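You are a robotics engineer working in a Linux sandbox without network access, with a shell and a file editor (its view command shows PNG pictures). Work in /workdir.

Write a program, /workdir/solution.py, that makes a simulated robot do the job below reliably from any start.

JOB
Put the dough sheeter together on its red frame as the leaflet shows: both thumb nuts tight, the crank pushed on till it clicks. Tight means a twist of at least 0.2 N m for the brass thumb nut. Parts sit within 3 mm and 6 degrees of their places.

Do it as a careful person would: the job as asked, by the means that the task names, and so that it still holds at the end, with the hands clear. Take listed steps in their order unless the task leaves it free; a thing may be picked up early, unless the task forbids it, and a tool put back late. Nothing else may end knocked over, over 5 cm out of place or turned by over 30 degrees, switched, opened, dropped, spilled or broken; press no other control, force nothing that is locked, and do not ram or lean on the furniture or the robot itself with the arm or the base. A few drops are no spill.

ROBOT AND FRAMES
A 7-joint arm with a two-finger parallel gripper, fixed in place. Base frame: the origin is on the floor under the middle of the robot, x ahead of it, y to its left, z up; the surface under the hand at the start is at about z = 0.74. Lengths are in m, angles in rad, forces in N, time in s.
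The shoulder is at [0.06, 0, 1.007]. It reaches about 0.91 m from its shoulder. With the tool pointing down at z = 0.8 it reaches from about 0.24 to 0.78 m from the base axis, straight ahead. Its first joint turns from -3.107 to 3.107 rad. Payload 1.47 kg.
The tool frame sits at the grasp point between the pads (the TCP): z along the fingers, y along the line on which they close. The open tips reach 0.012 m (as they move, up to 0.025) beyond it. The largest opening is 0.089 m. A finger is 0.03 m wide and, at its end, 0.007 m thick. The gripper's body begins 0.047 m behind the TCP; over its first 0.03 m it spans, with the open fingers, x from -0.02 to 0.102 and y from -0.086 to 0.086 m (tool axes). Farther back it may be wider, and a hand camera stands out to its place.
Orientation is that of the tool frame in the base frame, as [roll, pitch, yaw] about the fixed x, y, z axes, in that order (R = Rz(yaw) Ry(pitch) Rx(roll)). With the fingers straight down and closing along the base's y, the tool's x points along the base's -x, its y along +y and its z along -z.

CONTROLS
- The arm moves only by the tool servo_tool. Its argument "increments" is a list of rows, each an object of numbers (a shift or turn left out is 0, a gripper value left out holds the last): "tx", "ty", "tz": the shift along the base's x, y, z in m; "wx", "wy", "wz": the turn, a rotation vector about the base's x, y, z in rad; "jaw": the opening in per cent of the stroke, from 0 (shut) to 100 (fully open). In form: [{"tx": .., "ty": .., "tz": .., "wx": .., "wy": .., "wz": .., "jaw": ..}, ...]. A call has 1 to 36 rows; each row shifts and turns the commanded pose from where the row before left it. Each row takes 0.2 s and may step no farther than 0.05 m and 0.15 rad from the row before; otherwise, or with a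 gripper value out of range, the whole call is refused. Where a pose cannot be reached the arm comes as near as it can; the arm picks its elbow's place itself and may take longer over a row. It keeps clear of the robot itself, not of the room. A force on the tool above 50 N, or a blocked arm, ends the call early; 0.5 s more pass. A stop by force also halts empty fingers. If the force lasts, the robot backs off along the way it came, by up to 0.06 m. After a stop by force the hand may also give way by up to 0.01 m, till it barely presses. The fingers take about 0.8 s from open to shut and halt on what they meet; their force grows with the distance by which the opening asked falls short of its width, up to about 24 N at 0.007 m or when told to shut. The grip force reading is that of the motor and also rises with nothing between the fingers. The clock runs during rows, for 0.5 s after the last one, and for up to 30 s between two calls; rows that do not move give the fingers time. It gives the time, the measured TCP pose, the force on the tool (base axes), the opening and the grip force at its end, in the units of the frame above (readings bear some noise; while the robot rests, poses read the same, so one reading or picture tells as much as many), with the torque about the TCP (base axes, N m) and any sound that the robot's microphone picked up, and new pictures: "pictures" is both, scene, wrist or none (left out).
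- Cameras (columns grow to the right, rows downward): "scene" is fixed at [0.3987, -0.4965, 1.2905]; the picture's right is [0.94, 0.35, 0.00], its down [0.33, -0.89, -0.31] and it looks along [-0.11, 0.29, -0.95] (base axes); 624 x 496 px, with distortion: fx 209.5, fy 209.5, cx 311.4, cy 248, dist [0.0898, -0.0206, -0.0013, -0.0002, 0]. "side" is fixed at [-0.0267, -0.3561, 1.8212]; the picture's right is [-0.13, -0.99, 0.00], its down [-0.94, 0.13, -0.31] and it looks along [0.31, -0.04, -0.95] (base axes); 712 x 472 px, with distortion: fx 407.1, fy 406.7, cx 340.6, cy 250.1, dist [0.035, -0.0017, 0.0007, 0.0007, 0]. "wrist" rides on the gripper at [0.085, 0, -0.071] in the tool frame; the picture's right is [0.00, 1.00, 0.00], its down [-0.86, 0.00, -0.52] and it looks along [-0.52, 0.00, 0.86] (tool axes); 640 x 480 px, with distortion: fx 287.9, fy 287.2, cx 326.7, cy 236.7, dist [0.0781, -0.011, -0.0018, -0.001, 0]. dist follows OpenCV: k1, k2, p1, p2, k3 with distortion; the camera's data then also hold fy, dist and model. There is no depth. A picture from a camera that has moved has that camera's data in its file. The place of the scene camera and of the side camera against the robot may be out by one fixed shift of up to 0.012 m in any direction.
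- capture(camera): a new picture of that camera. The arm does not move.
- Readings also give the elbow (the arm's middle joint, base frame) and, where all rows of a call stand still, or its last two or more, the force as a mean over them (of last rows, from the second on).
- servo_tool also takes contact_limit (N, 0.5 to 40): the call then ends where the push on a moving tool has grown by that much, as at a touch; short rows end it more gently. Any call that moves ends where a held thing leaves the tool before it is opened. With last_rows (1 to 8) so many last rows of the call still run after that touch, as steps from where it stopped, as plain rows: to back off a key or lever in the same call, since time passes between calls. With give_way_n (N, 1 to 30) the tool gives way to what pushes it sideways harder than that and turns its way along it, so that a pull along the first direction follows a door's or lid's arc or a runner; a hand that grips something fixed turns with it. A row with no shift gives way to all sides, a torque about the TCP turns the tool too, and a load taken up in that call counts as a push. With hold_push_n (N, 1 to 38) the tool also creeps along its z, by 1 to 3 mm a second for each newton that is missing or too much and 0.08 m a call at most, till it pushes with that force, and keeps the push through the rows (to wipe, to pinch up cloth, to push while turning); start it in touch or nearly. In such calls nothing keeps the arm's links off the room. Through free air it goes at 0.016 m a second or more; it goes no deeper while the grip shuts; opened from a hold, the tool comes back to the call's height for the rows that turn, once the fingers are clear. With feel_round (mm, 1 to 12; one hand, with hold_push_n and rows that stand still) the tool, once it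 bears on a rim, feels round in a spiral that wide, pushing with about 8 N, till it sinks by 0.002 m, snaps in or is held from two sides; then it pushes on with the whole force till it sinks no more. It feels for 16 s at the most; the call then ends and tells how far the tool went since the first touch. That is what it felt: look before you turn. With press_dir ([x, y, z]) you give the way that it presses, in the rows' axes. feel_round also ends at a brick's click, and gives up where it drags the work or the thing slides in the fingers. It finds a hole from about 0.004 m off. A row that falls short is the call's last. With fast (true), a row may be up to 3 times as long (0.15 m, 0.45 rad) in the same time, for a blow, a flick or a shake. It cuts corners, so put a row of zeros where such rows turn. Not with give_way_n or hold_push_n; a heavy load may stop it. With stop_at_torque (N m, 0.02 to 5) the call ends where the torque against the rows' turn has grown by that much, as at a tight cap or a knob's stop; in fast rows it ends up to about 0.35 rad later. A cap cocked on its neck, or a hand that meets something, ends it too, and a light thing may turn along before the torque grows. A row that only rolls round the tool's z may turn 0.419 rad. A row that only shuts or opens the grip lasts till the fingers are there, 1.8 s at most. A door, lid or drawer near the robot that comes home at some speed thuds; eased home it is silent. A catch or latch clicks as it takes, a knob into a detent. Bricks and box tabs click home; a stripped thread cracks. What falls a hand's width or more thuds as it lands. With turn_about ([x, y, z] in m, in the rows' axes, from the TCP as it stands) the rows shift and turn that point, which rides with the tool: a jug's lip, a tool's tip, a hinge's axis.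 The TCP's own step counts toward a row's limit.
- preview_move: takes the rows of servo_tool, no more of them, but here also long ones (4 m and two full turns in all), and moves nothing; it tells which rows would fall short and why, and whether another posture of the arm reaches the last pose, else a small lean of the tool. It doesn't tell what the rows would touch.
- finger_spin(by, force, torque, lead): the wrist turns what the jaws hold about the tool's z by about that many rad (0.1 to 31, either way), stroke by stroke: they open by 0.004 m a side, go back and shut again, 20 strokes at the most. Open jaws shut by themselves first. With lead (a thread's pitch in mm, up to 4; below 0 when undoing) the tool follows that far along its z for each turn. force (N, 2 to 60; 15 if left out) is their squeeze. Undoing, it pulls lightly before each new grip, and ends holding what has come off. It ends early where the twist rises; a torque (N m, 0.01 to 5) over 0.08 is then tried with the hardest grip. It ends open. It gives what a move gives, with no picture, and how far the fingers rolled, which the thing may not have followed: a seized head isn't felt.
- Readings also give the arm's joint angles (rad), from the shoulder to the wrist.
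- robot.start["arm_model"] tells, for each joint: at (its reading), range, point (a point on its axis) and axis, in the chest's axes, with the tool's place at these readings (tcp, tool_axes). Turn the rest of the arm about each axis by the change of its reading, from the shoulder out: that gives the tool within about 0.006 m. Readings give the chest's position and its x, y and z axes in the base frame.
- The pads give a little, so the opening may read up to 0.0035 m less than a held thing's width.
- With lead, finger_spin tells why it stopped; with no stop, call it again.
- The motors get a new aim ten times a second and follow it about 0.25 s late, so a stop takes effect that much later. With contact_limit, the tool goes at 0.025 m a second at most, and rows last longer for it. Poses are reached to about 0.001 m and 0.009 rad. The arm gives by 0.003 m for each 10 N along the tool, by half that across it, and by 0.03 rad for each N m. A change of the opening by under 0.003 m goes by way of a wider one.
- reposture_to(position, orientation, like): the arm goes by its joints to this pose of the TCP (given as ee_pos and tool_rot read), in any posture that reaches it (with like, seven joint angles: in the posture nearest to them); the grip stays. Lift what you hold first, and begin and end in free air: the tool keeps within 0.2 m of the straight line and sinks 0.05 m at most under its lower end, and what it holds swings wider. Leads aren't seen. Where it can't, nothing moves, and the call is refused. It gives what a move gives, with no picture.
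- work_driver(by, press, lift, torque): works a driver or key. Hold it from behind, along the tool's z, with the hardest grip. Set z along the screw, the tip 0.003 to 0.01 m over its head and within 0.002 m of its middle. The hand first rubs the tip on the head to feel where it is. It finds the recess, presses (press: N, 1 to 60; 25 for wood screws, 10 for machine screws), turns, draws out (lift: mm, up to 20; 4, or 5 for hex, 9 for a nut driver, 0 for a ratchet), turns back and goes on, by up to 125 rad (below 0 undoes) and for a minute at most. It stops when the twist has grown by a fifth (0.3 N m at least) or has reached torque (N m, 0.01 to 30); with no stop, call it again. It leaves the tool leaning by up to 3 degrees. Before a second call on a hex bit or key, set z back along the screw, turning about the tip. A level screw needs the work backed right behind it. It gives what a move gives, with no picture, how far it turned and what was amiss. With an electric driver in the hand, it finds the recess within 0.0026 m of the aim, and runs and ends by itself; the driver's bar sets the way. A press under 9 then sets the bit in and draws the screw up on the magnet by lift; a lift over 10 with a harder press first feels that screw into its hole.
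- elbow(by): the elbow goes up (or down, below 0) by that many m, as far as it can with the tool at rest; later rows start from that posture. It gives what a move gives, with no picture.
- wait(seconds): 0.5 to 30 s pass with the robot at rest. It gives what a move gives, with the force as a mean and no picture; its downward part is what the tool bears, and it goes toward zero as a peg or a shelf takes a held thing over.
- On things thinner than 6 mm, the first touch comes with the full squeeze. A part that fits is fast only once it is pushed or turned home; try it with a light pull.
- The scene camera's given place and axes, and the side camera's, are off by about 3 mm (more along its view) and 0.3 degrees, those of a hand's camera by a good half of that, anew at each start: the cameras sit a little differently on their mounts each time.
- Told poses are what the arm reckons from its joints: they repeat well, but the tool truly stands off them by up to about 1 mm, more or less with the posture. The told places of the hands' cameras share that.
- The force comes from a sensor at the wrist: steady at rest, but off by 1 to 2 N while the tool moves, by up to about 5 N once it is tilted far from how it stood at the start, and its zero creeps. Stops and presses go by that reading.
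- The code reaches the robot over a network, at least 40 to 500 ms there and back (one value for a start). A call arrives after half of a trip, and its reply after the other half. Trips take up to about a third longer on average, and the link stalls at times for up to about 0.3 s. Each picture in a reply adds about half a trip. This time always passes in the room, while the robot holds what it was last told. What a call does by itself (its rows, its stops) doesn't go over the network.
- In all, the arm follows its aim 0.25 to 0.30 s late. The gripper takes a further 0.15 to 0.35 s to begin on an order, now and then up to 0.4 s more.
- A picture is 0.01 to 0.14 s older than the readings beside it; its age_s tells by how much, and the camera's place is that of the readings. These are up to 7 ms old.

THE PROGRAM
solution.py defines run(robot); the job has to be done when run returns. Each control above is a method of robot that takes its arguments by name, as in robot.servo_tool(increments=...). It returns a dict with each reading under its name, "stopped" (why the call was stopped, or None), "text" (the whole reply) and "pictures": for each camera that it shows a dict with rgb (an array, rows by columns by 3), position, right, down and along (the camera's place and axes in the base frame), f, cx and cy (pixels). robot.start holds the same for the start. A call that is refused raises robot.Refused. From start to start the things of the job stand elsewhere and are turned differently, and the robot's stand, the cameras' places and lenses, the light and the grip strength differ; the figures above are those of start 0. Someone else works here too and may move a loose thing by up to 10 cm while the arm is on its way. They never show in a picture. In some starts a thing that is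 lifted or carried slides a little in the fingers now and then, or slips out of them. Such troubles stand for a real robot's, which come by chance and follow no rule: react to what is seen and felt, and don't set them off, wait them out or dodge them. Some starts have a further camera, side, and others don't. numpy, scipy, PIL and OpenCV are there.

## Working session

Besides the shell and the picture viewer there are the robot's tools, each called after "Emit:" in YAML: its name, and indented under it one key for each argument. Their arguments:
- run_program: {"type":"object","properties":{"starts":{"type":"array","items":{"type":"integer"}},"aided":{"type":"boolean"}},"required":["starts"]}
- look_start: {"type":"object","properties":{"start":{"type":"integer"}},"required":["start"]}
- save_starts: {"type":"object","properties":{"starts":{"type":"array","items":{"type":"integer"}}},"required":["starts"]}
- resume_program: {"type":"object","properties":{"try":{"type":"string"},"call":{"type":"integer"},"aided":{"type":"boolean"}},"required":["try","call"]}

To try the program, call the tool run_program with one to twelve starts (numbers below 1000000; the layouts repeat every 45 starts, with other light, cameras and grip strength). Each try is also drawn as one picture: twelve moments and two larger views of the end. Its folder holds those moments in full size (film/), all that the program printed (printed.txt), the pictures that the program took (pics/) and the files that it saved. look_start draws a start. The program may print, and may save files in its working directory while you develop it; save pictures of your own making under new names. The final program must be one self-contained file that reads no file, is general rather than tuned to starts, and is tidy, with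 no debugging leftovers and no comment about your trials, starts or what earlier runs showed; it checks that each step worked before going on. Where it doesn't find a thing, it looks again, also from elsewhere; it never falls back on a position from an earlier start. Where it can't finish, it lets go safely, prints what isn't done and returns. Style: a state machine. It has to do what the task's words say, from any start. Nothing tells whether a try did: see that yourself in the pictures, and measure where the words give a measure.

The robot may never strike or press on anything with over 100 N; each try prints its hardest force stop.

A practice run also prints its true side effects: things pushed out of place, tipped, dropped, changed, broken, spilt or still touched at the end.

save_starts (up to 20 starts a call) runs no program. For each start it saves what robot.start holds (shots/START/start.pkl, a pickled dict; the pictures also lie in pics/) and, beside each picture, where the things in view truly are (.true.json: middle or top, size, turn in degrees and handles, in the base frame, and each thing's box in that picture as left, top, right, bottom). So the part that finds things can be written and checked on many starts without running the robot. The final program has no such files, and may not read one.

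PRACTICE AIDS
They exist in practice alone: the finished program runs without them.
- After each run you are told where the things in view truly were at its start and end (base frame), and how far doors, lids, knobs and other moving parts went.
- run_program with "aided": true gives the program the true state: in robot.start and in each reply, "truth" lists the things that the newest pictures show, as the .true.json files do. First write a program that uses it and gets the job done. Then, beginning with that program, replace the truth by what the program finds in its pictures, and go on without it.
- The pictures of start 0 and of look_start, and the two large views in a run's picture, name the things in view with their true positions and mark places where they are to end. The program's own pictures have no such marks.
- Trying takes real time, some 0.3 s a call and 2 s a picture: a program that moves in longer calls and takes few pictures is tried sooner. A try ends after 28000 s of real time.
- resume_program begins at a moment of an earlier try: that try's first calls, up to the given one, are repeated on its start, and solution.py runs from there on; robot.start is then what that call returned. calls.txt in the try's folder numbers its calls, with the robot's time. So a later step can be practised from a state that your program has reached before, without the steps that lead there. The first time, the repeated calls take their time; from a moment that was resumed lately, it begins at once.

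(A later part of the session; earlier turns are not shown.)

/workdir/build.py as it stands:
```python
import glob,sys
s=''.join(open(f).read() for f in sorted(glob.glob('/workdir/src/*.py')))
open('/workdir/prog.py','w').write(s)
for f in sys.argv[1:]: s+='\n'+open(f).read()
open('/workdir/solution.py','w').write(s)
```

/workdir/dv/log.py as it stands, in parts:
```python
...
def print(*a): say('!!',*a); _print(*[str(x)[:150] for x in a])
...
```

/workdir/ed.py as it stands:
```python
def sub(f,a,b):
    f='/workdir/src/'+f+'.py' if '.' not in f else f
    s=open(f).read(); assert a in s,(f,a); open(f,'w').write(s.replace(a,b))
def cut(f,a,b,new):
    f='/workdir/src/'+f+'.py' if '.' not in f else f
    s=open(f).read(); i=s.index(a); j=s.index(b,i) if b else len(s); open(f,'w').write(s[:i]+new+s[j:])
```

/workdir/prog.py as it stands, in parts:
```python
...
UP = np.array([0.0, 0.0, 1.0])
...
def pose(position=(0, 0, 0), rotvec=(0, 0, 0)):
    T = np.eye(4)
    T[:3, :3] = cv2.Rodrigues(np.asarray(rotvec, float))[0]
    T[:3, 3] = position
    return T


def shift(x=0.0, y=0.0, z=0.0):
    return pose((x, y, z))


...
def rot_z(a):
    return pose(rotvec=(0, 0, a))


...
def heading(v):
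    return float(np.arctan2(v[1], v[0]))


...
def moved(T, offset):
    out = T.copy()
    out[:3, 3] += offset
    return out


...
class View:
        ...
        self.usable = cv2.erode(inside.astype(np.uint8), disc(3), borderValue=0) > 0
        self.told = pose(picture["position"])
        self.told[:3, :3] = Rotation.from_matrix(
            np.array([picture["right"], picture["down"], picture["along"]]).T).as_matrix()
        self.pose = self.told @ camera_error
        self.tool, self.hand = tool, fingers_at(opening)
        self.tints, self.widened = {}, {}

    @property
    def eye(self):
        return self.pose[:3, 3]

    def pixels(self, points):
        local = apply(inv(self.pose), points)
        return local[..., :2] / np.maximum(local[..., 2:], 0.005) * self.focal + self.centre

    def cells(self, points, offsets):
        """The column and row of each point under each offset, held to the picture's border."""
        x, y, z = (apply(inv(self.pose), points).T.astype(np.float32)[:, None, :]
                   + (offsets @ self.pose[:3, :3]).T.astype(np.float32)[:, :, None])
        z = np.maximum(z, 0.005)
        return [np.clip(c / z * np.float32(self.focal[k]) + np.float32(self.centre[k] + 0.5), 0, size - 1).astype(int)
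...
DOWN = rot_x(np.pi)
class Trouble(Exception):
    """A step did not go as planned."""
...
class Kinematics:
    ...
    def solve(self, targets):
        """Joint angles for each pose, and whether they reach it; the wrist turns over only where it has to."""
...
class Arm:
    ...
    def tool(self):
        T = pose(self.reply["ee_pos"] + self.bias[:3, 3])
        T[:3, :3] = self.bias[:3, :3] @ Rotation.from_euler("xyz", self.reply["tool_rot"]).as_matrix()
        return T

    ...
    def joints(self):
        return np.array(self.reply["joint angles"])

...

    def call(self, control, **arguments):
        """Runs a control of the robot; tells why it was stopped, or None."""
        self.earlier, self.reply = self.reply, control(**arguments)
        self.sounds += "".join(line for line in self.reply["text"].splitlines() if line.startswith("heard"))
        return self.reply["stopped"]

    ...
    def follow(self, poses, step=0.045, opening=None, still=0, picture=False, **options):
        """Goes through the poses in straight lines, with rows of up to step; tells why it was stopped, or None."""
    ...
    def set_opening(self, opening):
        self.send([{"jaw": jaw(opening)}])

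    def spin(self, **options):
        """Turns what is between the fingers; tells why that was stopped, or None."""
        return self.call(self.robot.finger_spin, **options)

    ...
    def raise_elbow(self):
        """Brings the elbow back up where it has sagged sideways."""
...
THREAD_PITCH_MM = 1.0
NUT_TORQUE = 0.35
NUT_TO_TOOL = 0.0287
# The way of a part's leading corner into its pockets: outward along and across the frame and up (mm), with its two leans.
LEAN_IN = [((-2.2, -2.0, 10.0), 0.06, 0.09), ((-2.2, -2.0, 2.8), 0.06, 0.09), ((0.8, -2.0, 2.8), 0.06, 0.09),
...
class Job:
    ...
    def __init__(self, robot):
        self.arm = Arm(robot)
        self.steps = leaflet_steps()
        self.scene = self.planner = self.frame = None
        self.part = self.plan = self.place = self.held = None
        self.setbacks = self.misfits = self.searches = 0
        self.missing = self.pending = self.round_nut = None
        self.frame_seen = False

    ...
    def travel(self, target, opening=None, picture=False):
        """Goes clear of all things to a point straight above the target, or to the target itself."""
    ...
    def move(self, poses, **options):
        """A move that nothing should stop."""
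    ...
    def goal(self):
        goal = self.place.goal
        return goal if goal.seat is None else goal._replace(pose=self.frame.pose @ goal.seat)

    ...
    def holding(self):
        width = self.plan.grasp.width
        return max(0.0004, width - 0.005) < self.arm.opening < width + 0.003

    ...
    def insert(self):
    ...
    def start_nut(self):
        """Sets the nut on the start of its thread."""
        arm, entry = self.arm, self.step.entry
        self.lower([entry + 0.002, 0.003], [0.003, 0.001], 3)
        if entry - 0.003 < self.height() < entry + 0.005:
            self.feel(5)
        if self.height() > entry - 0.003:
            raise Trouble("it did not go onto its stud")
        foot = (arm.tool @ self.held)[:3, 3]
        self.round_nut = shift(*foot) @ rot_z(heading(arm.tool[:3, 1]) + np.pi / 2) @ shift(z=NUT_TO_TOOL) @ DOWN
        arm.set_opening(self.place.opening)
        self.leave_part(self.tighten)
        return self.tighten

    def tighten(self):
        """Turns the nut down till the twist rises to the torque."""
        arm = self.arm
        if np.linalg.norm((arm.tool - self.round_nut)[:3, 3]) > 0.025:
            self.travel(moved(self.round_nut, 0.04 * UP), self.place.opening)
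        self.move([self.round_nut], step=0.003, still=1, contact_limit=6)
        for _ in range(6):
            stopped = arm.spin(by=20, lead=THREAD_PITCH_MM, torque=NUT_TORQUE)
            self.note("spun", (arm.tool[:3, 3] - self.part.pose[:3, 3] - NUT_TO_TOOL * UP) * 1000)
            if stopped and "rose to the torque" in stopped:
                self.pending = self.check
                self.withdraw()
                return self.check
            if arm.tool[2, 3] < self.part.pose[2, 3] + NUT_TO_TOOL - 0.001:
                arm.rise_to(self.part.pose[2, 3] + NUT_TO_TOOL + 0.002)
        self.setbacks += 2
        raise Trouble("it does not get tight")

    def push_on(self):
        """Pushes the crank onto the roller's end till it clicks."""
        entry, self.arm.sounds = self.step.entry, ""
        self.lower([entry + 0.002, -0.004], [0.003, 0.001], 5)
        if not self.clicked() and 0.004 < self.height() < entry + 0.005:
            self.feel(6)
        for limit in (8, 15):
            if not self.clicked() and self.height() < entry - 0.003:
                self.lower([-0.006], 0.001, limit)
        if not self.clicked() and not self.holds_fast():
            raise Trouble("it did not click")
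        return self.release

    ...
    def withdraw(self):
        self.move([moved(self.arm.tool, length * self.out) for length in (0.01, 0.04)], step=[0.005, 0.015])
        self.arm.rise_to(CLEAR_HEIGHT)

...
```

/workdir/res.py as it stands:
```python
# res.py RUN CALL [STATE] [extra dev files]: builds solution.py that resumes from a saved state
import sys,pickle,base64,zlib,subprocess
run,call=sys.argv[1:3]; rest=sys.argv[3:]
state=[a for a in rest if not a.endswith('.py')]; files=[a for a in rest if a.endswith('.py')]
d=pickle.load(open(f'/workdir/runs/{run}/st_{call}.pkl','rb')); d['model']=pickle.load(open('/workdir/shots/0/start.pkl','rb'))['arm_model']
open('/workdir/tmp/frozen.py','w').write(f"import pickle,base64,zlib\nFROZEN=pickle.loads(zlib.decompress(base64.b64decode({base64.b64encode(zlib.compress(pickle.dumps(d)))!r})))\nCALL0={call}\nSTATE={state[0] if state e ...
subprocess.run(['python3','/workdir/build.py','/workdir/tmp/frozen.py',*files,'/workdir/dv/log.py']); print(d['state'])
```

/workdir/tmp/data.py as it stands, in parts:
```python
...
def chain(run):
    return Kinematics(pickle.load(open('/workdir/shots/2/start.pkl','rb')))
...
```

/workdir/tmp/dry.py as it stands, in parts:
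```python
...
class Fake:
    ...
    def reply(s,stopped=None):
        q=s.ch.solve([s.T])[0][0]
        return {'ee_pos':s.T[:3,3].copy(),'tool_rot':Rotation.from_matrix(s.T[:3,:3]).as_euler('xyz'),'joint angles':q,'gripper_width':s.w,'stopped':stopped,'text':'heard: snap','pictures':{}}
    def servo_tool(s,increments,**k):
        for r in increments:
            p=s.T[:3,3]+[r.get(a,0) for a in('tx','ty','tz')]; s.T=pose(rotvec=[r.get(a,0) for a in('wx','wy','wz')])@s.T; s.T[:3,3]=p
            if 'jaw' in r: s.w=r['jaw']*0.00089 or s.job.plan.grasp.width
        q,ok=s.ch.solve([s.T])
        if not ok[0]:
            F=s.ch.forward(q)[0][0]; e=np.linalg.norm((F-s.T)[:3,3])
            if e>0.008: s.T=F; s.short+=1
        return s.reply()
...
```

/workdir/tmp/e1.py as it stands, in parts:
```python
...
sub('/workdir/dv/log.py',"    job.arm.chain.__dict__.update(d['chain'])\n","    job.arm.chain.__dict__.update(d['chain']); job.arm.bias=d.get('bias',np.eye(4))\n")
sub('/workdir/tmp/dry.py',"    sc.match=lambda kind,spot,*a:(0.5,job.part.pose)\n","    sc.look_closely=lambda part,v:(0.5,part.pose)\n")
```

```bash
cd /workdir; for s in 15 16 17 18; do python3 lg.py "036_start$s" | grep -E '!!|###|nut|crank' | cut -c1-900; done
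```

```text
##### 036_start15
 plan 1.8 g0.0 p0.7/0 p1.1/12 long drive roller: L0.41 !! long drive roller, carry: it left the fingers == recover long drive roller == find long drive roller
 plan 1.0 g0.1 p0.8/0 p0.2/0 feed table: L-0.17 !! feed table, approach: it is not where it was == recover feed table == find feed table
 plan 0.0 g0.0 p0.0/0 p0.0/0 thumb nut: L0.56 H0.47 !! thumb nut, carry: stopped in row 12: the held thing left the tool == recover thumb nut == find thumb nut
 plan 13.0 g0.0 p4.3/55 p8.7/35 thumb nut: L0.51 H0.49 !! thumb nut, carry: stopped in row 9: the held thing left the tool == recover thumb nut == find thumb nut
 plan 14.8 g0.0 p4.5/55 p8.7/35 thumb nut: L0.54 H0.52 == set_down thumb nut H0.38
 plan 6.2 g0.6 p3.0/40 p2.7/50 thumb nut: L0.47 H0.36 H0.43 H0.4 lower[0.1,0.4,6.6] spun[0.0,-0.5,5.7] spun[0.0,-0.2,3.7] spun[0.1,-0.1,2.6] spun[0.4,-0.3,1.7] C0.55/0.59,1.3mm,44
 plan 0.0 g0.0 p0.0/0 p0.0/0 thumb nut: L0.37 H0.51 H0.47 H0.44 lower[0.3,-0.1,5.6] spun[0.6,-0.2,2.7] spun[-0.1,-0.5,-0.0] spun[0.9,0.6,-1.9] C0.55/0.6,1.7mm,63
 plan 5.8 g0.0 p0.2/10 p5.5/10 crank: L0.52 H0.47 == set_down crank H0.53
 plan 5.4 g0.0 p2.9/40 p2.5/50 crank: L0.48 H0.41 H0.42 H0.5 #340heard: snap  lower[-0.9,0.9,-0.1]
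 plan 5.4 g0.0 p2.9/40 p2.5/50 == finish crank !! the sheeter is put together !! left: [(crank, 0)]
##### 036_start16
 plan 3.5 g1.3 p0.9/0 p1.3/0 crumb tray: L0.6 !! crumb tray, grasp: the fingers did not close on the part == recover crumb tray
 plan 3.5 g1.3 p0.9/0 p1.3/0 crumb tray: L-0.12 !! crumb tray, approach: it is not where it was == recover crumb tray == find crumb tray
 plan 0.2 g0.0 p0.1/10 p0.1/10 thumb nut: L0.51 H0.43 H0.52 H0.5 lower[-0.3,0.2,6.5] spun[0.1,-0.5,2.9] spun[-0.1,-0.7,0.8] spun[-0.1,-1.8,-1.8] spun[0.2,0.3,1.8] spun[-0.4,-0.8,1.0] spun[-0.1,-0.4,0.7] !! thumb nut, tighten: it does not get tight == recover thumb nut spun[0.0,0.8,4.9] spun[0.0,-0.4,3.7] spun[0.5,0.0,2.8] spun[0.1,-0.3,2.6] spun[0.0,-1.0,2.2] spun[0.1,-1.0,1.5] !! thumb nut, tighten: it does not get tight == recover thumb nut spun[-0.9,-0.5,5.4] spun[0.4,-0.1,4.0] spun[0.1,-0.8,2.8] spun[-0.1,-0.4,3.1] C0.53/0.54,0.8mm,6
 plan 1.1 g0.3 p0.4/20 p0.4/20 thumb nut: L0.55 H0.43 H0.45 H0.46 lower[-0.3,-0.3,6.3] spun[0.3,-0.7,2.6] spun[0.7,-0.5,-0.7] spun[0.3,0.0,-2.0] spun[-0.2,-0.7,0.5] spun[0.2,-0.5,-1.4] spun[0.8,-0.5,1.6] C0.52/0.52,1.9mm,70
 plan 5.9 g0.0 p3.5/40 p2.4/50 crank: L0.49 H0.45 H0.5 H0.53 #298heard: snap  lower[-0.2,0.3,-0.7]
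 plan 5.9 g0.0 p3.5/40 p2.4/50 == finish crank !! the sheeter is put together !! left: [(crank, 0)]
##### 036_start17
 plan 2.4 g1.3 p0.4/20 p0.8/20 white block: L0.5 !! white block, grasp: the fingers did not close on the part == recover white block
 plan 2.4 g1.3 p0.4/20 p0.8/20 white block: L-0.32 !! white block, approach: it is not where it was == recover white block == find white block
 plan 0.0 g0.0 p0.0/0 p0.0/0 thumb nut: L0.56 H0.45 H0.48 H0.48 lower[-0.3,-0.0,6.3] spun[0.9,-0.9,3.9] spun[0.7,0.0,2.3] spun[0.4,0.8,2.1] spun[0.3,0.8,2.1] spun[0.3,0.9,2.1] spun[0.3,1.0,2.1] !! thumb nut, tighten: it does not get tight == recover thumb nut spun[-0.1,-0.4,5.5] spun[0.4,-0.5,4.6] spun[0.3,-0.8,5.1] C0.55/0.57,1.4mm,28
 plan 0.7 g0.0 p0.4/10 p0.3/10 thumb nut: L0.53 H0.37 H0.47 H0.48 lower[0.1,0.0,6.1] spun[0.2,-0.2,3.9] spun[-0.2,-0.6,1.1] spun[0.3,-0.7,-2.9] spun[0.8,-0.8,1.6] spun[0.9,-0.9,1.6] C0.57/0.58,1.8mm,63
 plan 9.2 g0.0 p3.4/40 p5.8/50 crank: L0.51 H0.51 H0.49 #296heard: snap  lower[0.0,-0.2,-1.7]
 plan 9.2 g0.0 p3.4/40 p5.8/50 == finish crank !! the sheeter is put together !! left: [(crank, 0)]
##### 036_start18
 plan 0.8 g0.0 p0.1/0 p0.7/12 long drive roller: L0.46 !! long drive roller, carry: it left the fingers == recover long drive roller == find long drive roller
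 plan 1.2 g0.1 p0.9/0 p0.2/0 feed table: L0.57 H0.59 H0.22 H0.44 leant[-1.4,1.6,4.9] lower[-0.2,1.4,4.2] !! feed table, lean_in: it did not reach its seat == recover feed table H0.46 H0.45 H0.52 leant[-0.1,1.9,4.4] lower[-0.1,1.5,4.4] !! feed table, lean_in: it did not reach its seat == recover feed table H0.46 == set_down feed table H0.46
 plan 0.0 g0.0 p0.0/0 p0.0/0 thumb nut: L0.53 H0.5 H0.52 H0.5 lower[0.2,0.4,7.1] spun[0.8,0.3,4.0] spun[1.4,0.1,1.1] spun[0.4,-0.2,-1.5] C0.55/0.57,1.9mm,66
 plan 0.4 g0.0 p0.1/10 p0.3/10 thumb nut: L0.4 H0.44 H0.49 H0.51 lower[-0.1,-0.1,6.3] spun[-0.3,-0.9,4.2] spun[-0.5,-0.2,1.8] spun[-0.0,-0.1,1.4] C0.58/0.59,0.7mm,54
 plan 12.1 g0.0 p0.1/10 p12.0/10 crank: L0.54 H0.55 == set_down crank H0.57
 plan 10.2 g0.0 p2.9/40 p7.3/50 crank: L0.44 H0.47 H0.36 #332heard: snap  lower[0.2,-0.3,-0.7]
 plan 10.2 g0.0 p2.9/40 p7.3/50 == finish crank !! the sheeter is put together !! left: [(crank, 0)]
```

```bash
cd /workdir; for s in 16 17 19; do echo; grep -E 'finge0|spun|tighten' runs/036_start$s/log.txt | sed -E 's/ +/ /g; s/q357.*el [0-9.]+//; s/\{.by.*\}//' | cut -c1-250 | head -44; done
```

```text
== tighten thumb nut cpu222 MB491
 #239 t738.9 finge0  [561.3 28.6 895.8] F [ 0.6 -0.5 -0.8] M [0.07 0.08 0. ] w38.3  fingers rolled: 19.024 | strokes: 7
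 spun [ 0.14 -0.49 2.93]
 #240 t801.2 finge0  [561.1 28.4 893.7] F [ 0.2 -0.1 -1. ] M [0.01 0.03 0. ] w38.3  fingers rolled: 15.533 | strokes: 6
 spun [-0.06 -0.69 0.83]
 #241 t873.5 finge0  [561.1 27.3 891.1] F [ 0. -0.2 -1.2] M [0.03 0. 0.01] w38.3  fingers rolled: 11.502 | strokes: 8
 spun [-0.06 -1.79 -1.77]
 #243 t939.9 finge0  [561.4 29.4 894.7] F [-0.2 0.2 -0.8] M [-0.02 -0.03 0.01] w38.3  fingers rolled: 9.425 | strokes: 7
 spun [0.24 0.31 1.83]
 #244 t1008.5 finge0  [560.8 28.3 893.9] F [ 0.2 0.3 -1.1] M [-0.04 0.01 0.02] w38.9  fingers rolled: 16.93 | strokes: 6
 spun [-0.36 -0.79 1.03]
 #245 t1047.9 finge0  [561.1 28.7 893.6] F [ 0.3 0.4 -1.1] M [-0.07 0.04 0.01] w39.6  fingers rolled: 4.503 | strokes: 4 | stopped: it turns too hard, or the strokes slip, at about 0.28 N m
 spun [-0.06 -0.39 0.73]
!! thumb nut, tighten: it does not get tight
== tighten thumb nut cpu222 MB491
 #249 t1125.2 finge0  [561.2 29.9 897.8] F [ 0. 0.2 -1. ] M [-0.04 0. 0. ] w38.9  fingers rolled: 14.818 | strokes: 7
 spun [0.04 0.81 4.93]
 #250 t1190.0 finge0  [561.2 28.7 896.6] F [-0.1 0.2 -0.8] M [-0.03 -0.03 0.01] w38.3  fingers rolled: 8.36 | strokes: 7
 spun [ 0.04 -0.39 3.73]
 #251 t1249.5 finge0  [561.7 29.1 895.7] F [-0.1 0.2 -1. ] M [-0.04 -0.02 0. ] w38.3  fingers rolled: 14.661 | strokes: 6
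 spun [0.54 0.01 2.83]
 #252 t1318.6 finge0  [561.3 28.8 895.5] F [ 0. 0.1 -1.1] M [-0.02 -0.02 0.01] w38.3  fingers rolled: 11.589 | strokes: 6
 spun [ 0.14 -0.29 2.63]
 #253 t1397.3 finge0  [561.2 28.1 895.1] F [ 0.1 -0.2 -0.7] M [0.02 0.02 0.01] w38.3  fingers rolled: 13.579 | strokes: 9
 spun [ 0.04 -0.99 2.23]
 #254 t1465.3 finge0  [561.3 28.1 894.4] F [ 0.1 -0.3 -0.6] M [0.04 0. 0. ] w38.3  fingers rolled: 12.636 | strokes: 6
 spun [ 0.14 -0.99 1.53]
!! thumb nut, tighten: it does not get tight
== tighten thumb nut cpu223 MB491
 #258 t1533.2 finge0  [560.3 28.6 898.3] F [ 0.5 -0.1 -0.5] M [0. 0.06 0.01] w39.6  fingers rolled: 5.323 | strokes: 8
 spun [-0.86 -0.49 5.43]
 #259 t1613.7 finge0  [561.6 29. 896.9] F [ 0.6 -0.3 -0.6] M [0.03 0.07 0. ] w38.9  fingers rolled: 14.731 | strokes: 8
 spun [ 0.44 -0.09 4.03]
 #260 t1682.1 finge0  [561.3 28.3 895.7] F [ 0.8 0. -0.5] M [0. 0.11 0. ] w39.6  fingers rolled: 10.978 | strokes: 9
 spun [ 0.14 -0.79 2.83]
 #261 t1710.0 finge0  [561.1 28.7 896. ] F [ 0.6 0. -0.4] M [-0.01 0.09 0.01] w39.3  fingers rolled: 1.082 | strokes: 3 | stopped: the twist at the wrist rose to the torque asked for
 spun [-0.06 -0.39 3.13]
== tighten thumb nut cpu228 MB491
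 #277 t1808.9 finge0  [ 517. -131.9 895.3] F [ 0.6 -0.6 -0.9] M [0.07 0.09 0. ] w39.6  fingers rolled: 18.151 | strokes: 7
 spun [ 0.29 -0.68 2.65]
 #278 t1871.2 finge0  [ 517.4 -131.7 892. ] F [ 0.7 -0.3 -1.1] M [0.03 0.11 0.01] w38.3  fingers rolled: 15.708 | strokes: 6
 spun [ 0.69 -0.48 -0.65]
 #279 t1909.7 finge0  [ 517. -131.2 890.6] F [ 0.6 0.1 -0.6] M [-0.04 0.09 0.01] w38.3  fingers rolled: 4.677 | strokes: 4 | stopped: it turns too hard, or the strokes slip, at about 0.32 N m
 spun [ 0.29 0.02 -2.05]

== tighten thumb nut cpu244 MB463
 #246 t773.4 finge0  [ 460. -416.4 896.8] F [-0.3 0.4 0.5] M [-0.05 -0.05 0. ] w38.4  fingers rolled: 18.85 | strokes: 7
 spun [ 0.94 -0.88 3.87]
 #247 t835.5 finge0  [ 459.8 -415.5 895.2] F [-0.2 0. 0.7] M [ 0.01 -0.04 0. ] w38.4  fingers rolled: 15.708 | strokes: 6
 spun [0.74 0.02 2.27]
 #248 t897.6 finge0  [ 459.5 -414.7 895. ] F [0.1 0.1 0.8] M [-0.02 0.01 -0.01] w38.4  fingers rolled: 7.33 | strokes: 7
 spun [0.44 0.82 2.07]
 #249 t923.9 finge0  [ 459.4 -414.7 895. ] F [-0.1 0. 0.8] M [ 0.02 -0.11 -0.05] w25.2  fingers rolled: 0.035 | strokes: 5 | stopped: the arm has no room for the strokes
 spun [0.34 0.82 2.07]
 #250 t949.2 finge0  [ 459.4 -414.6 895. ] F [ 0.1 -0.1 0.8] M [-0.03 0.1 0.01] w25.2  fingers rolled: 0.035 | strokes: 5 | stopped: the arm has no room for the strokes
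 spun [0.34 0.92 2.07]
 #251 t973.6 finge0  [ 459.4 -414.5 895. ] F [-0.3 0.3 0.8] M [-0.03 0.02 -0.05] w25.2  fingers rolled: 0.035 | strokes: 5 | stopped: the arm has no room for the strokes
 spun [0.34 1.02 2.07]
!! thumb nut, tighten: it does not get tight
== tighten thumb nut cpu245 MB463
 #258 t1063.1 finge0  [ 459. -415.9 898.4] F [-0.2 0. 0.7] M [-0.01 -0.06 0. ] w38.4  fingers rolled: 8.884 | strokes: 9
 spun [-0.06 -0.38 5.47]
 #259 t1126.7 finge0  [ 459.5 -416. 897.5] F [-0.5 -0.3 0.5] M [ 0.05 -0.1 0. ] w38.4  fingers rolled: 12.043 | strokes: 7
 spun [ 0.44 -0.48 4.57]
 #260 t1172.9 finge0  [ 459.4 -416.3 898. ] F [-0.4 0. 0.4] M [ 0. -0.08 0. ] w38.8  fingers rolled: 5.149 | strokes: 5 | stopped: the twist at the wrist rose to the torque asked for
 spun [ 0.34 -0.78 5.07]
== tighten thumb nut cpu248 MB463
 #276 t1269.5 finge0  [ 402.6 -259.2 896.7] F [-0.4 -0.4 0.4] M [ 0.06 -0.08 -0.01] w38.4  fingers rolled: 17.977 | strokes: 7
 spun [ 0.24 -0.22 3.87]
 #277 t1331.1 finge0  [ 402.2 -259.6 893.9] F [-0.3 -0.1 0.3] M [ 0.03 -0.06 -0.01] w38.4  fingers rolled: 15.708 | strokes: 6
 spun [-0.16 -0.62 1.07]
 #278 t1403.0 finge0  [ 402.7 -259.7 889.9] F [-0.4 -0.3 0.4] M [ 0.05 -0.08 0. ] w38.0  fingers rolled: 11.327 | strokes: 8
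 spun [ 0.34 -0.72 -2.93]
 #280 t1486.4 finge0  [ 403.2 -259.8 894.4] F [-0.5 -0.2 0.2] M [ 0.03 -0.09 -0.02] w38.4  fingers rolled: 14.783 | strokes: 9
 spun [ 0.84 -0.82 1.57]
 #281 t1498.8 finge0  [ 403.3 -259.9 894.4] F [-0.8 -0.4 0.3] M [ 0.05 -0.15 -0.02] w38.8  fingers rolled: 0.017 | strokes: 2 | stopped: the twist at the wrist rose to the torque asked for
 spun [ 0.94 -0.92 1.57]

== tighten thumb nut cpu216 MB501
 #234 t682.7 finge0  [615.9 109.8 897.8] F [ 0. 0. -0.2] M [ 0.01 -0.02 0.01] w39.5  fingers rolled: 18.85 | strokes: 7
 spun [-0.48 -0.19 5.23]
 #235 t744.2 finge0  [615.8 109.8 896.7] F [0. 0. 0.] M [ 0.01 -0.02 0.02] w38.4  fingers rolled: 15.708 | strokes: 6
 spun [-0.58 -0.19 4.13]
 #236 t805.6 finge0  [616.7 110.2 895.8] F [-0.1 0.1 -0.1] M [-0.02 -0.03 0. ] w38.4  fingers rolled: 9.425 | strokes: 7
 spun [0.32 0.21 3.23]
 #237 t874.9 finge0  [615.8 109.6 895.1] F [ 0. 0.1 -0.2] M [-0.01 -0.02 0.02] w38.4  fingers rolled: 15.708 | strokes: 6
 spun [-0.58 -0.39 2.53]
 #238 t948.4 finge0  [615.6 110.6 894.5] F [-0.3 0. -0.6] M [ 0.02 -0.07 0.01] w38.8  fingers rolled: 10.629 | strokes: 7 | stopped: the twist at the wrist rose to the torque asked for
 spun [-0.78 0.61 1.93]
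== tighten thumb nut cpu221 MB501
 #254 t1042.3 finge0  [566. -48.5 896.1] F [-0.2 0. -0.5] M [ 0.01 -0.05 0.03] w38.4  fingers rolled: 18.5 | strokes: 7
 spun [0.46 0.05 3.63]
 #255 t1103.6 finge0  [565.3 -48.2 894. ] F [-0.2 -0.1 -0.7] M [ 0.02 -0.05 0.05] w38.4  fingers rolled: 15.708 | strokes: 6
 spun [-0.24 0.35 1.53]
 #256 t1140.3 finge0  [564.7 -47.4 893.1] F [-0.1 -0.1 -0.9] M [ 0.02 -0.04 0.04] w39.1  fingers rolled: 4.276 | strokes: 4 | stopped: it turns too hard, or the strokes slip, at about 0.31 N m
 spun [-0.84 1.15 0.63]
 #257 t1192.1 finge0  [565.1 -48.2 891.1] F [-0.2 -0.2 -0.6] M [ 0.04 -0.04 0.04] w39.9  fingers rolled: 6.528 | strokes: 6 | stopped: the twist at the wrist rose to the torque asked for
 spun [-0.44 0.35 -1.37]
```

```bash
cd /workdir; cat > tmp/e4.py <<'E'
import sys; sys.path.insert(0,'/workdir')
from ed import *
sub('h_job','''NUT_TORQUE = 0.35
NUT_TO_TOOL = 0.0287
''','''NUT_TORQUE, NUT_TIGHT = 0.35, 0.25
NUT_TO_TOOL = 0.0317
''')
sub('h_job','''        foot = (arm.tool @ self.held)[:3, 3]
        self.round_nut = shift(*foot) @ rot_z(heading(arm.tool[:3, 1]) + np.pi / 2) @ shift(z=NUT_TO_TOOL) @ DOWN
''','''        self.nut_centre = np.r_[(arm.tool @ self.held)[:2, 3], self.goal.pose[2, 3] + NUT_TO_TOOL]
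''')
sub('h_job','self.round_nut = None','self.nut_centre = None')
cut('h_job','    def tighten','    def push_on','''    def round_nut(self):
        """The upright tool pose, turned as the tool is now, with the fingers round the nut."""
        return shift(*self.nut_centre) @ rot_z(heading(self.arm.tool[:3, 1]) + np.pi / 2) @ DOWN

    def tighten(self):
        """Turns the nut down its thread till it bears the twist that makes it tight."""
        arm = self.arm
        if np.linalg.norm(arm.tool[:3, 3] - self.nut_centre) > 0.03:
            self.travel(moved(self.round_nut(), 0.04 * UP), self.place.opening)
        self.move([moved(self.round_nut(), 0.003 * UP)], step=0.003, still=1, contact_limit=6)
        for _ in range(7):
            arm.spin(by=20, lead=THREAD_PITCH_MM, torque=NUT_TORQUE)
            if self.twist_borne() >= NUT_TIGHT:
                self.pending = self.check
                self.withdraw()
                return self.check
        self.setbacks += 2
        raise Trouble("it does not get tight")

    def twist_borne(self):
        """Turns the nut on a little with the hardest grip, and measures the twist that this takes."""
        arm = self.arm
        arm.set_opening(NUT_OPENING)
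        start = self.round_nut() @ rot_z(-arm.joints[6])
        self.move([start @ rot_z(share * arm.joints[6]) for share in (1, 0.5, 0)], step=0.003, contact_limit=6)
        arm.set_opening(0)
        if not self.holding():
            raise Trouble("the fingers did not close on the nut")
        at_rest = arm.twist
        arm.follow([arm.tool @ rot_z(angle) for angle in np.arange(1, 13) * 0.05], stop_at_torque=NUT_TORQUE)
        twist = abs(arm.twist - at_rest)
        self.note("spun", np.array([twist, 0, 0]) * 100)
        arm.set_opening(NUT_OPENING)
        return twist

''')
sub('h_job','''NUT_TO_TOOL = 0.0317
''','''NUT_TO_TOOL, NUT_OPENING = 0.0317, 0.038
''')
sub('f_arm','''    def call(self''','''    @property
    def twist(self):
        """The torque on the tool about the upright."""
        return self.reply["ft_torque"][2]

    def call(self''')
sub('/workdir/tmp/dry.py',"'gripper_width':s.w,","'gripper_width':s.w,'ft_torque':[0,0,s.__dict__.get('tq',0)],")
sub('/workdir/tmp/dry.py',"        q,ok=s.ch.solve([s.T])\n","        q,ok=s.ch.solve([s.T]); s.tq=0.3*('stop_at_torque' in k)\n")
E
python3 tmp/e4.py; python3 build.py dv/log.py; cd tmp; python3 - <<'E'
from data import *
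c=chain(0); T=shift(0.5,0,0.9)@DOWN
print(c.solve([T,T@rot_z(0.5)])[0])
E
cd ..; ls runs/036_start16/st_* runs/036_start17/st_* | tr '\n' ' '; grep -E '#24[89] |#25[01] ' runs/036_start17/log.txt | sed -E 's/.*q357//' | cut -c1-40; grep -B3 -A8 '== start_nut' runs/036_start16/log.txt | cut -c1-100 | head -14
```

```text
[[ 0.   -0.01  0.    2.26  0.    0.89  0.  ]
 [ 0.   -0.01  0.    2.26  0.    0.89  0.5 ]]
runs/036_start16/st_101.pkl runs/036_start16/st_110.pkl runs/036_start16/st_116.pkl runs/036_start16/st_125.pkl runs/036_start16/st_131.pkl runs/036_start16/st_140.pkl runs/036_start16/st_146.pkl runs/036_start16/st_155.pkl runs/036_start16/st_161.pkl runs/036_start16/st_170.pkl runs/036_start16/st_176.pkl runs/036_start16/st_185.pkl runs/036_start16/st_192.pkl runs/036_start16/st_201.pkl runs/036_start16/st_208.pkl runs/036_start16/st_211.pkl runs/036_start16/st_220.pkl runs/036_start16/st_226.pkl runs/036_start16/st_235.pkl runs/036_start16/st_264.pkl runs/036_start16/st_27.pkl runs/036_start16/st_273.pkl runs/036_start16/st_287.pkl runs/036_start16/st_297.pkl runs/036_start16/st_302.pkl runs/036_start16/st_34.pkl runs/036_start16/st_40.pkl runs/036_start16/st_49.pkl runs/036_start16/st_56.pkl runs/036_start16/st_65.pkl runs/036_start16/st_71.pkl runs/036_start16/st_80.pkl runs/036_start16/st_86.pkl runs/036_start16/st_95.pkl runs/036_start17/st_101.pkl runs/036_start17/st_107.pkl runs/036_start17/st_116.pkl runs/036_start17/st_122.pkl runs/036_start17/st_131.pkl runs/036_start17/st_137.pkl runs/036_start17/st_146.pkl runs/036_start17/st_152.pkl runs/036_start17/st_159.pkl runs/036_start17/st_167.pkl runs/036_start17/st_176.pkl runs/036_start17/st_182.pkl runs/036_start17/st_191.pkl runs/036_start17/st_198.pkl runs/036_start17/st_208.pkl runs/036_start17/st_215.pkl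 runs/036_start17/st_218.pkl runs/036_start17/st_227.pkl runs/036_start17/st_233.pkl runs/036_start17/st_242.pkl runs/036_start17/st_263.pkl runs/036_start17/st_27.pkl runs/036_start17/st_272.pkl runs/036_start17/st_284.pkl runs/036_start17/st_295.pkl runs/036_start17/st_300.pkl runs/036_start17/st_38.pkl runs/036_start17/st_45.pkl runs/036_start17/st_56.pkl runs/036_start17/st_62.pkl runs/036_start17/st_71.pkl runs/036_start17/st_77.pkl runs/036_start17/st_86.pkl runs/036_start17/st_92.pkl  [-1.72  1.35  3.08] el 1.08  fingers ro
 [-1.74  1.36  3.08] el 1.07  fingers ro
 [-1.75  1.39  3.08] el 1.07  fingers ro
 [-1.78  1.41  3.08] el 1.06  fingers ro
   frame 0.47 192.11 [ 0.04  0.04 -0.03  0.04 -0.04  0.18]
   miss [-0.36 -0.14 20.56 -4.68 -4.06 -0.99]
   #235 t666.5 servo2 {'contact_limit': 8} [563.2  29.9 913.1] F [ 0.3 -0.9 -1. ] M [ 0.11  0.04 -0.
== start_nut thumb nut cpu222 MB491
   #236 t670.2 servo17 {'contact_limit': 3, 'give_way_n': 3.0} [562.7  30.3 898.7] F [ 0.1 -0.2 -0.6
   lower [-0.33  0.21  6.48 -6.65  3.91  7.38]
   #237 t671.6 servo1  [562.7  30.3 898.7] F [ 0.4 -0.2 -0.8] M [0.03 0.06 0.  ] w39.6 q357 [-0.08 -
== tighten thumb nut cpu222 MB491
   #238 t673.0 servo3 {'contact_limit': 6} [561.3  28.8 899.2] F [ 1.  -0.3 -1.1] M [0.05 0.13 0.  ]
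   #239 t738.9 finge0 {'by': 20, 'lead': 1.0, 'torque': 0.35} [561.3  28.6 895.8] F [ 0.6 -0.5 -0.8]
   spun [ 0.14 -0.49  2.93]
   #240 t801.2 finge0 {'by': 20, 'lead': 1.0, 'torque': 0.35} [561.1  28.4 893.7] F [ 0.2 -0.1 -1. ]
--
   frame 0.51 153.81 [-0.09  0.01 -0.12 -0.05  0.12 -0.2 ]
```

```bash
cd /workdir; python3 - <<'E'
from ed import *
sub('h_job','''contact_limit=6)
        arm.set_opening(0)
        if not self.holding():
            raise Trouble("the fingers did not close on the nut")''','''contact_limit=6)
        arm.raise_elbow()
        arm.set_opening(0)
        if not self.holding():
            raise Trouble("the fingers did not close on the nut")''')
E
python3 res.py 036_start17 242
```

```text
start_nut
```

Emit:
resume_program:
  try: "036_start17"
  call: 242

```text
start 17: the program ran to its end; ended at 2084 s after 158 calls; force stops 0; side effects: none; picture: runs/037_start17/film.png
truly, at the start (base frame, m): sheeter frame middle [0.431, -0.338, 0.81], turned -54.0 degrees; crumb tray middle [-0.019, -0.518, 0.749], turned -8.0 degrees; long drive roller middle [0.681, -0.081, 0.763], turned -64.0 degrees; short roller middle [0.723, -0.141, 0.763], turned -64.0 degrees; white bearing block middle [0.397, -0.513, 0.75], turned 38.0 degrees; white bearing block middle [0.132, -0.354, 0.75], turned -139.0 degrees; blue gap block middle [0.26, -0.294, 0.756], turned 130.0 degrees; feed table middle [0.499, 0.011, 0.781], turned 83.0 degrees; white bearing block middle [0.078, -0.568, 0.75], turned -57.0 degrees; white bearing block middle [0.098, -0.415, 0.75], turned -147.0 degrees; blue gap block middle [0.15, -0.273, 0.756], turned -29.0 degrees; feed table middle [0.663, 0.133, 0.781], turned 177.0 degrees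; top bridge middle [0.216, -0.493, 0.755], turned -113.0 degrees; brass thumb nut middle [0.303, -0.554, 0.748], turned 29.0 degrees; brass thumb nut middle [0.183, -0.311, 0.748], turned -107.0 degrees; crank middle [0.361, -0.182, 0.771], turned -112.0 degrees
truly, at the end (base frame, m): sheeter frame middle [0.431, -0.337, 0.81], turned -54.0 degrees; crumb tray middle [0.431, -0.338, 0.761], turned 126.0 degrees; long drive roller middle [0.425, -0.329, 0.804], turned -144.0 degrees; short roller middle [0.432, -0.338, 0.835], turned -144.0 degrees; white bearing block middle [0.384, -0.273, 0.794], turned 126.0 degrees; white bearing block middle [0.478, -0.402, 0.845], turned -54.0 degrees; blue gap block middle [0.384, -0.273, 0.82], turned 126.0 degrees; feed table middle [0.472, -0.308, 0.793], turned 126.0 degrees; white bearing block middle [0.478, -0.403, 0.794], turned 126.0 degrees; white bearing block middle [0.384, -0.273, 0.845], turned -54.0 degrees; blue gap block middle [0.478, -0.402, 0.82], turned 126.0 degrees; feed table middle [0.391, -0.367, 0.793], turned 126.0 degrees; top bridge middle [0.431, -0.337, 0.871], turned -54.0 degrees; brass thumb nut middle [0.459, -0.416, 0.872], turned 19.0 degrees; brass thumb nut middle [0.402, -0.259, 0.872], turned -141.0 degrees; crank middle [0.355, -0.232, 0.783], turned -137.0 degrees
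thumb nut, tighten: it does not get tight
thumb nut, tighten: it does not get tight
the sheeter is put together
left: [('crank', 0)]
```

```bash
cd /workdir; python3 lg.py 037_start17 245-290 x | sed -E 's/\{by.*\}//' | cut -c1-230; grep spun runs/037_start17/log.txt | tr -d '\n' | sed -E 's/ +0\. +0\. *\]//g; s/ +spun \[ */ /g'
```

```text
##### 037_start17
 #245 t709.5 servo2 {cl: 6} [459.3 -415.5 898.4] F [0.1 0.1 0.5] M [-0.02 0.01 0. ] w39.6 q357 [-0.2 0.09 0.07] el 1.25 
 #246 t774.1 finge0  [459.1 -415.6 896.2] F [-0.1 0.4 0.5] M [-0.06 -0.04 -0.01] w38.4 q357 [-0.82 0.45 2.99] el 1.24 fingers rolled: 18.85 | strokes: 7
 #247 t775.1 servo1 [459.1 -415.6 896.2] F [-0.1 0.4 0.5] M [-0.05 -0.03 -0.01] w38.4 q357 [-0.82 0.45 2.99] el 1.24 
 #248 t780.6 servo23 {cl: 6} [459.8 -415. 895.6] F [-0.1 0.3 0.5] M [-0.03 -0.02 0. ] w38.4 q357 [-0.32 0.15 0.19] el 1.25 
 #249 t782.3 servo1 [459.3 -415.2 895.8] F [-1.5 -0.2 1.1] M [-0.05 0.04 -0.01] w25.6 q357 [-0.32 0.15 0.19] el 1.25 
 #250 t785.5 servo12 {stop_at_torque: 0.35} [459.4 -415.3 895.7] F [-0.3 0.2 0.8] M [-0.03 -0.04 0. ] w25.6 q357 [-0.42 0.2 0.76] el 1.25 
 spun [1. 0. 0.]
 #251 t786.9 servo1 [459.4 -415.3 895.7] F [-0.1 0.3 0.7] M [-0.05 -0.03 0. ] w37.6 q357 [-0.42 0.2 0.76] el 1.25 
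 #252 t851.2 finge0  [459.7 -415.5 892.5] F [-0.3 0.1 0.7] M [0. -0.06 -0.01] w39.6 q357 [-0.86 0.48 3.03] el 1.23 fingers rolled: 18.151 | strokes: 7
 #253 t852.7 servo1 [459.8 -415.5 892.5] F [-0.3 0.1 0.8] M [-0.01 -0.06 -0.01] w38.4 q357 [-0.86 0.48 3.03] el 1.23 
 #254 t858.3 servo24 {cl: 6} [459.8 -415.8 895.9] F [-0.3 0.2 0.8] M [-0.03 -0.06 -0.01] w38.4 q357 [-0.35 0.17 0.2 ] el 1.25 
 #255 t860.0 servo1 [459.5 -415.9 895.9] F [-1.3 -0.1 1.1] M [-0.03 -0.03 -0.01] w26.0 q357 [-0.35 0.17 0.2 ] el 1.25 
 #256 t863.9 servo12 {stop_at_torque: 0.35} [459.4 -415.7 895.8] F [-0.6 0.3 0.7] M [-0.02 -0.07 0.07] w25.6 q357 [-0.45 0.21 0.76] el 1.25 
 spun [8. 0. 0.]
 #257 t865.4 servo1 [459.4 -415.7 895.8] F [-0.1 0.2 0.8] M [-0.03 -0.04 -0.01] w38.0 q357 [-0.45 0.21 0.76] el 1.25 
 #258 t928.5 finge0  [459. -415.9 896.2] F [-0.3 -0.1 0.7] M [0.01 -0.05 -0.01] w39.6 q357 [-0.58 0.3 1.53] el 1.25 fingers rolled: 9.599 | strokes: 7
 #259 t930.4 servo1 [459. -415.9 896.2] F [-0.3 0. 0.8] M [0.01 -0.06 -0.01] w39.6 q357 [-0.58 0.3 1.53] el 1.25 
 #260 t933.8 servo13 {cl: 6} [459. -415.1 895.8] F [-0.4 -0.4 0.8] M [0.06 -0.08 -0.01] w38.0 q357 [-0.33 0.16 0.08] el 1.25 
 #261 t935.1 servo1 [458.9 -415.2 895.9] F [-0.1 0.3 0.8] M [0. -0.11 -0.07] w25.2 q357 [-0.33 0.16 0.09] el 1.25 
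 #262 t938.8 servo12 {stop_at_torque: 0.35} [459.2 -415.3 895.8] F [0.7 -1. 0.6] M [-0.03 0. 0.33] w25.6 q357 [-0.43 0.21 0.64] el 1.25 
 spun [40. 0. 0.]
 #263 t940.2 servo1 [459.1 -415.4 895.8] F [-0.4 0.1 0.7] M [-0.01 -0.07 0. ] w37.6 q357 [-0.43 0.21 0.65] el 1.25 
 #264 t942.2 servo6 [459. -415. 935.3] F [-0.5 0.3 0.4] M [-0.03 -0.06 0.01] w37.6 q357 [-0.44 0.19 0.67] el 1.26 
 #265 t943.2 servo1 [458.9 -415.2 936. ] F [-0.2 0.3 0.5] M [-0.05 -0.03 -0.01] w37.6 q357 [-0.44 0.19 0.67] el 1.26 
== check thumb nut cpu0 MB98
 #266 t944.2 servo1 [458.9 -415.2 936. ] F [-0.1 0.1 0.9] M [-0.02 -0.01 -0.01] w37.6 q357 [-0.44 0.19 0.67] el 1.26 PIC 
 frame 0.47 136.41 [-0.32 -0.03 -0.03 0.05 -0.03 0.01]
 check [0.52 0.58] [-0. -0.38 0.91 8.09 46.83 -3.27] 99.07
== tick_off thumb nut cpu1 MB128
== choose thumb nut cpu1 MB128
 plan 0.7 grasp 0.0 pick 0.4 tilt 10 open 42 place 0.3 tilt 10
== approach thumb nut cpu2 MB128
 #267 t948.9 servo11 [183.8 -313.1 847.3] F [-0.4 0. 0.6] M [-0.01 -0.07 -0.01] w41.6 q357 [-0.58 -0.13 -0.03] el 1.3 
 #268 t950.1 servo2 [183.3 -314.1 817.7] F [-0.1 0.1 0.8] M [-0.04 -0.04 0. ] w41.6 q357 [-0.6 -0.07 -0.08] el 1.3 PIC 
 look 0.54 [0.52 0.02 0. 0.01 0.01 30.11]
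 plan 0.7 grasp 0.0 pick 0.4 tilt 10 open 42 place 0.3 tilt 10
== grasp thumb nut cpu3 MB144
 #269 t952.3 servo1 [184.3 -313.5 797.5] F [-0.2 0.4 1. ] M [-0.06 -0.04 0. ] w41.6 q357 [-0.59 -0.04 -0.14] el 1.3 
 #270 t954.3 servo6 {cl: 8} [184.3 -313.4 768.2] F [-0.6 -0.3 0.7] M [0.01 -0.11 -0.02] w41.6 q357 [-0.58 0.06 -0.2 ] el 1.29 
 #271 t956.3 servo1 [184.6 -313.6 768.1] F [-0.4 -0.1 0.8] M [-0.02 -0.09 -0.01] w25.2 q357 [-0.58 0.06 -0.2 ] el 1.29 
 #272 t958.5 servo7 [184.6 -313.8 808.7] F [-0.2 -0.1 0.2] M [0. -0.05 -0.01] w25.2 q357 [-0.6 -0.06 -0.11] el 1.3 PIC 
== carry thumb nut cpu3 MB144
 held 0.38 [-0.15 0.04 -0.14 0.05 -0.03 -0.01] [0.38 0.31 0.32 0.32 0.3 ]
 #273 t961.8 servo10 [405.2 -261. 935. ] F [-0.1 -0.3 0.2] M [0.03 -0.05 -0.01] w25.2 q357 [-0.34 0.06 0.24] el 1.3 PIC 
== align thumb nut cpu3 MB148
 held 0.48 [0.13 -0.04 0.12 -0.01 -0.15 0.01] [0.48 0.42 0.41 0.43 0.39]
 frame 0.33 21.43 [0.17 0.07 0.05 -0.04 -0. 0.16]
 miss [-0.35 0.85 43.21 -3.02 -2.38 -3.44]
 #274 t964.3 servo6 {cl: 8} [404.6 -262.7 912.5] F [-0.3 -0.1 0.2] M [-0.01 -0.07 -0.01] w25.2 q357 [-0.34 0.07 0.23] el 1.3 PIC 
 held 0.46 [-0.2 -0.04 -0.2 0.07 -0.14 -0.02] [0.46 0.4 0.39 0.41 0.41]
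 frame 0.4 12.88 [-0.03 0.11 -0.02 -0.03 0. 0.09]
 miss [0.51 -0.56 20.93 -2.95 -2.23 -3.43]
 #275 t966.2 servo2 {cl: 8} [404.7 -261.6 912.5] F [-0.2 -0.1 0. ] M [0. -0.06 -0.01] w25.2 q357 [-0.34 0.07 0.23] el 1.3 
== start_nut thumb nut cpu4 MB158
 #276 t970.0 servo17 {cl: 3, give_way_n: 3.0} [404.5 -261.8 898. ] F [0. 0. 1.1] M [0.01 -0.02 0. ] w25.2 q357 [-0.34 0.08 0.22] el 1.29 stopped in row 15: TOUCH
 lower [-0.41 -0.02 6.45 0.18 2.76 3.02]
 #277 t971.4 servo1 [404.5 -261.8 898. ] F [-0.1 0.1 1. ] M [-0.04 -0.04 -0.01] w39.6 q357 [-0.34 0.08 0.22] el 1.29 
== tighten thumb nut cpu4 MB158
 #278 t972.8 servo3 {cl: 6} [402.3 -258.9 899.3] F [-0.2 -0.2 0.5] M [0.03 -0.04 0. ] w39.6 q357 [-0.32 -0.02 0.31] el 1.3 
 #279 t1036.3 finge0  [402.8 -259.1 897.3] F [-0.4 -0.3 0.7] M [0.04 -0.08 0. ] w38.4 q357 [-0.26 -0.02 2.58] el 1.3 fingers rolled: 17.977 | strokes: 7
 #280 t1037.3 servo1 [402.8 -259.1 897.3] F [-0.4 -0.4 0.8] M [0.05 -0.08 0. ] w38.4 q357 [-0.26 -0.02 2.58] el 1.3 
 #281 t1041.9 servo19 {cl: 6} [402.2 -258.9 895.6] F [0. -0.1 1. ] M [0. -0.02 0.01] w38.4 q357 [-0.32 -0.02 -0.01] el 1.3 
 #282 t1043.5 servo1 [402.1 -258.9 895.8] F [0. 0.2 0.8] M [0. -0.06 -0.01] w25.2 q357 [-0.32 -0.02 -0.01] el 1.3 
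 #283 t1046.7 servo12 {stop_at_torque: 0.35} [402.4 -258.7 895.7] F [-0.1 -0.1 0.7] M [0.03 -0.06 0.01] w25.2 q357 [-0.3 -0.01 0.59] el 1.3 
 spun [2. 0. 0.]
 #284 t1048.2 servo1 [402.4 -258.7 895.7] F [-0.2 -0.2 0.7] M [0.03 -0.04 0. ] w38.4 q357 [-0.3 -0.01 0.59] el 1.3 
 #285 t1111.0 finge0  [402.6 -259.3 892.9] F [-0.2 -0.2 0.7] M [0.03 -0.04 0.01] w38.4 q357 [-0.28 0. 2.68] el 1.3 fingers rolled: 17.802 | strokes: 7
 #286 t1112.0 servo1 [402.6 -259.3 892.9] F [-0.1 -0.2 0.8] M [0.02 -0.03 0.01] w38.4 q357 [-0.28 0. 2.68] el 1.3 
 #287 t1117.1 servo21 {cl: 6} [402. -259.6 895.8] F [-0.5 -0.1 0.5] M [0.02 -0.09 0. ] w38.4 q357 [-0.34 -0.02 0.02] el 1.3 
 #288 t1118.7 servo1 [402.4 -259.1 895.9] F [0.9 1.6 0.7] M [0.02 -0.07 0.02] w25.2 q357 [-0.34 -0.02 0.02] el 1.3 
 #289 t1121.9 servo12 {stop_at_torque: 0.35} [402.4 -258.9 895.8] F [-0.1 -0.3 0.6] M [0.04 -0.06 -0.02] w25.2 q357 [-0.32 -0.02 0.61] el 1.3 
 spun [4. 0. 0.]
 #290 t1123.5 servo1 [402.4 -258.9 895.8] F [-0.4 -0.2 0.6] M [0.02 -0.08 0. ] w37.6 q357 [-0.32 -0.02 0.62] el 1.3 
 1. 8. 40. 2. 4. 0. 6. 0. 5. 7. 11. 9. 0. 8. 17. 23. 11. 32.
```

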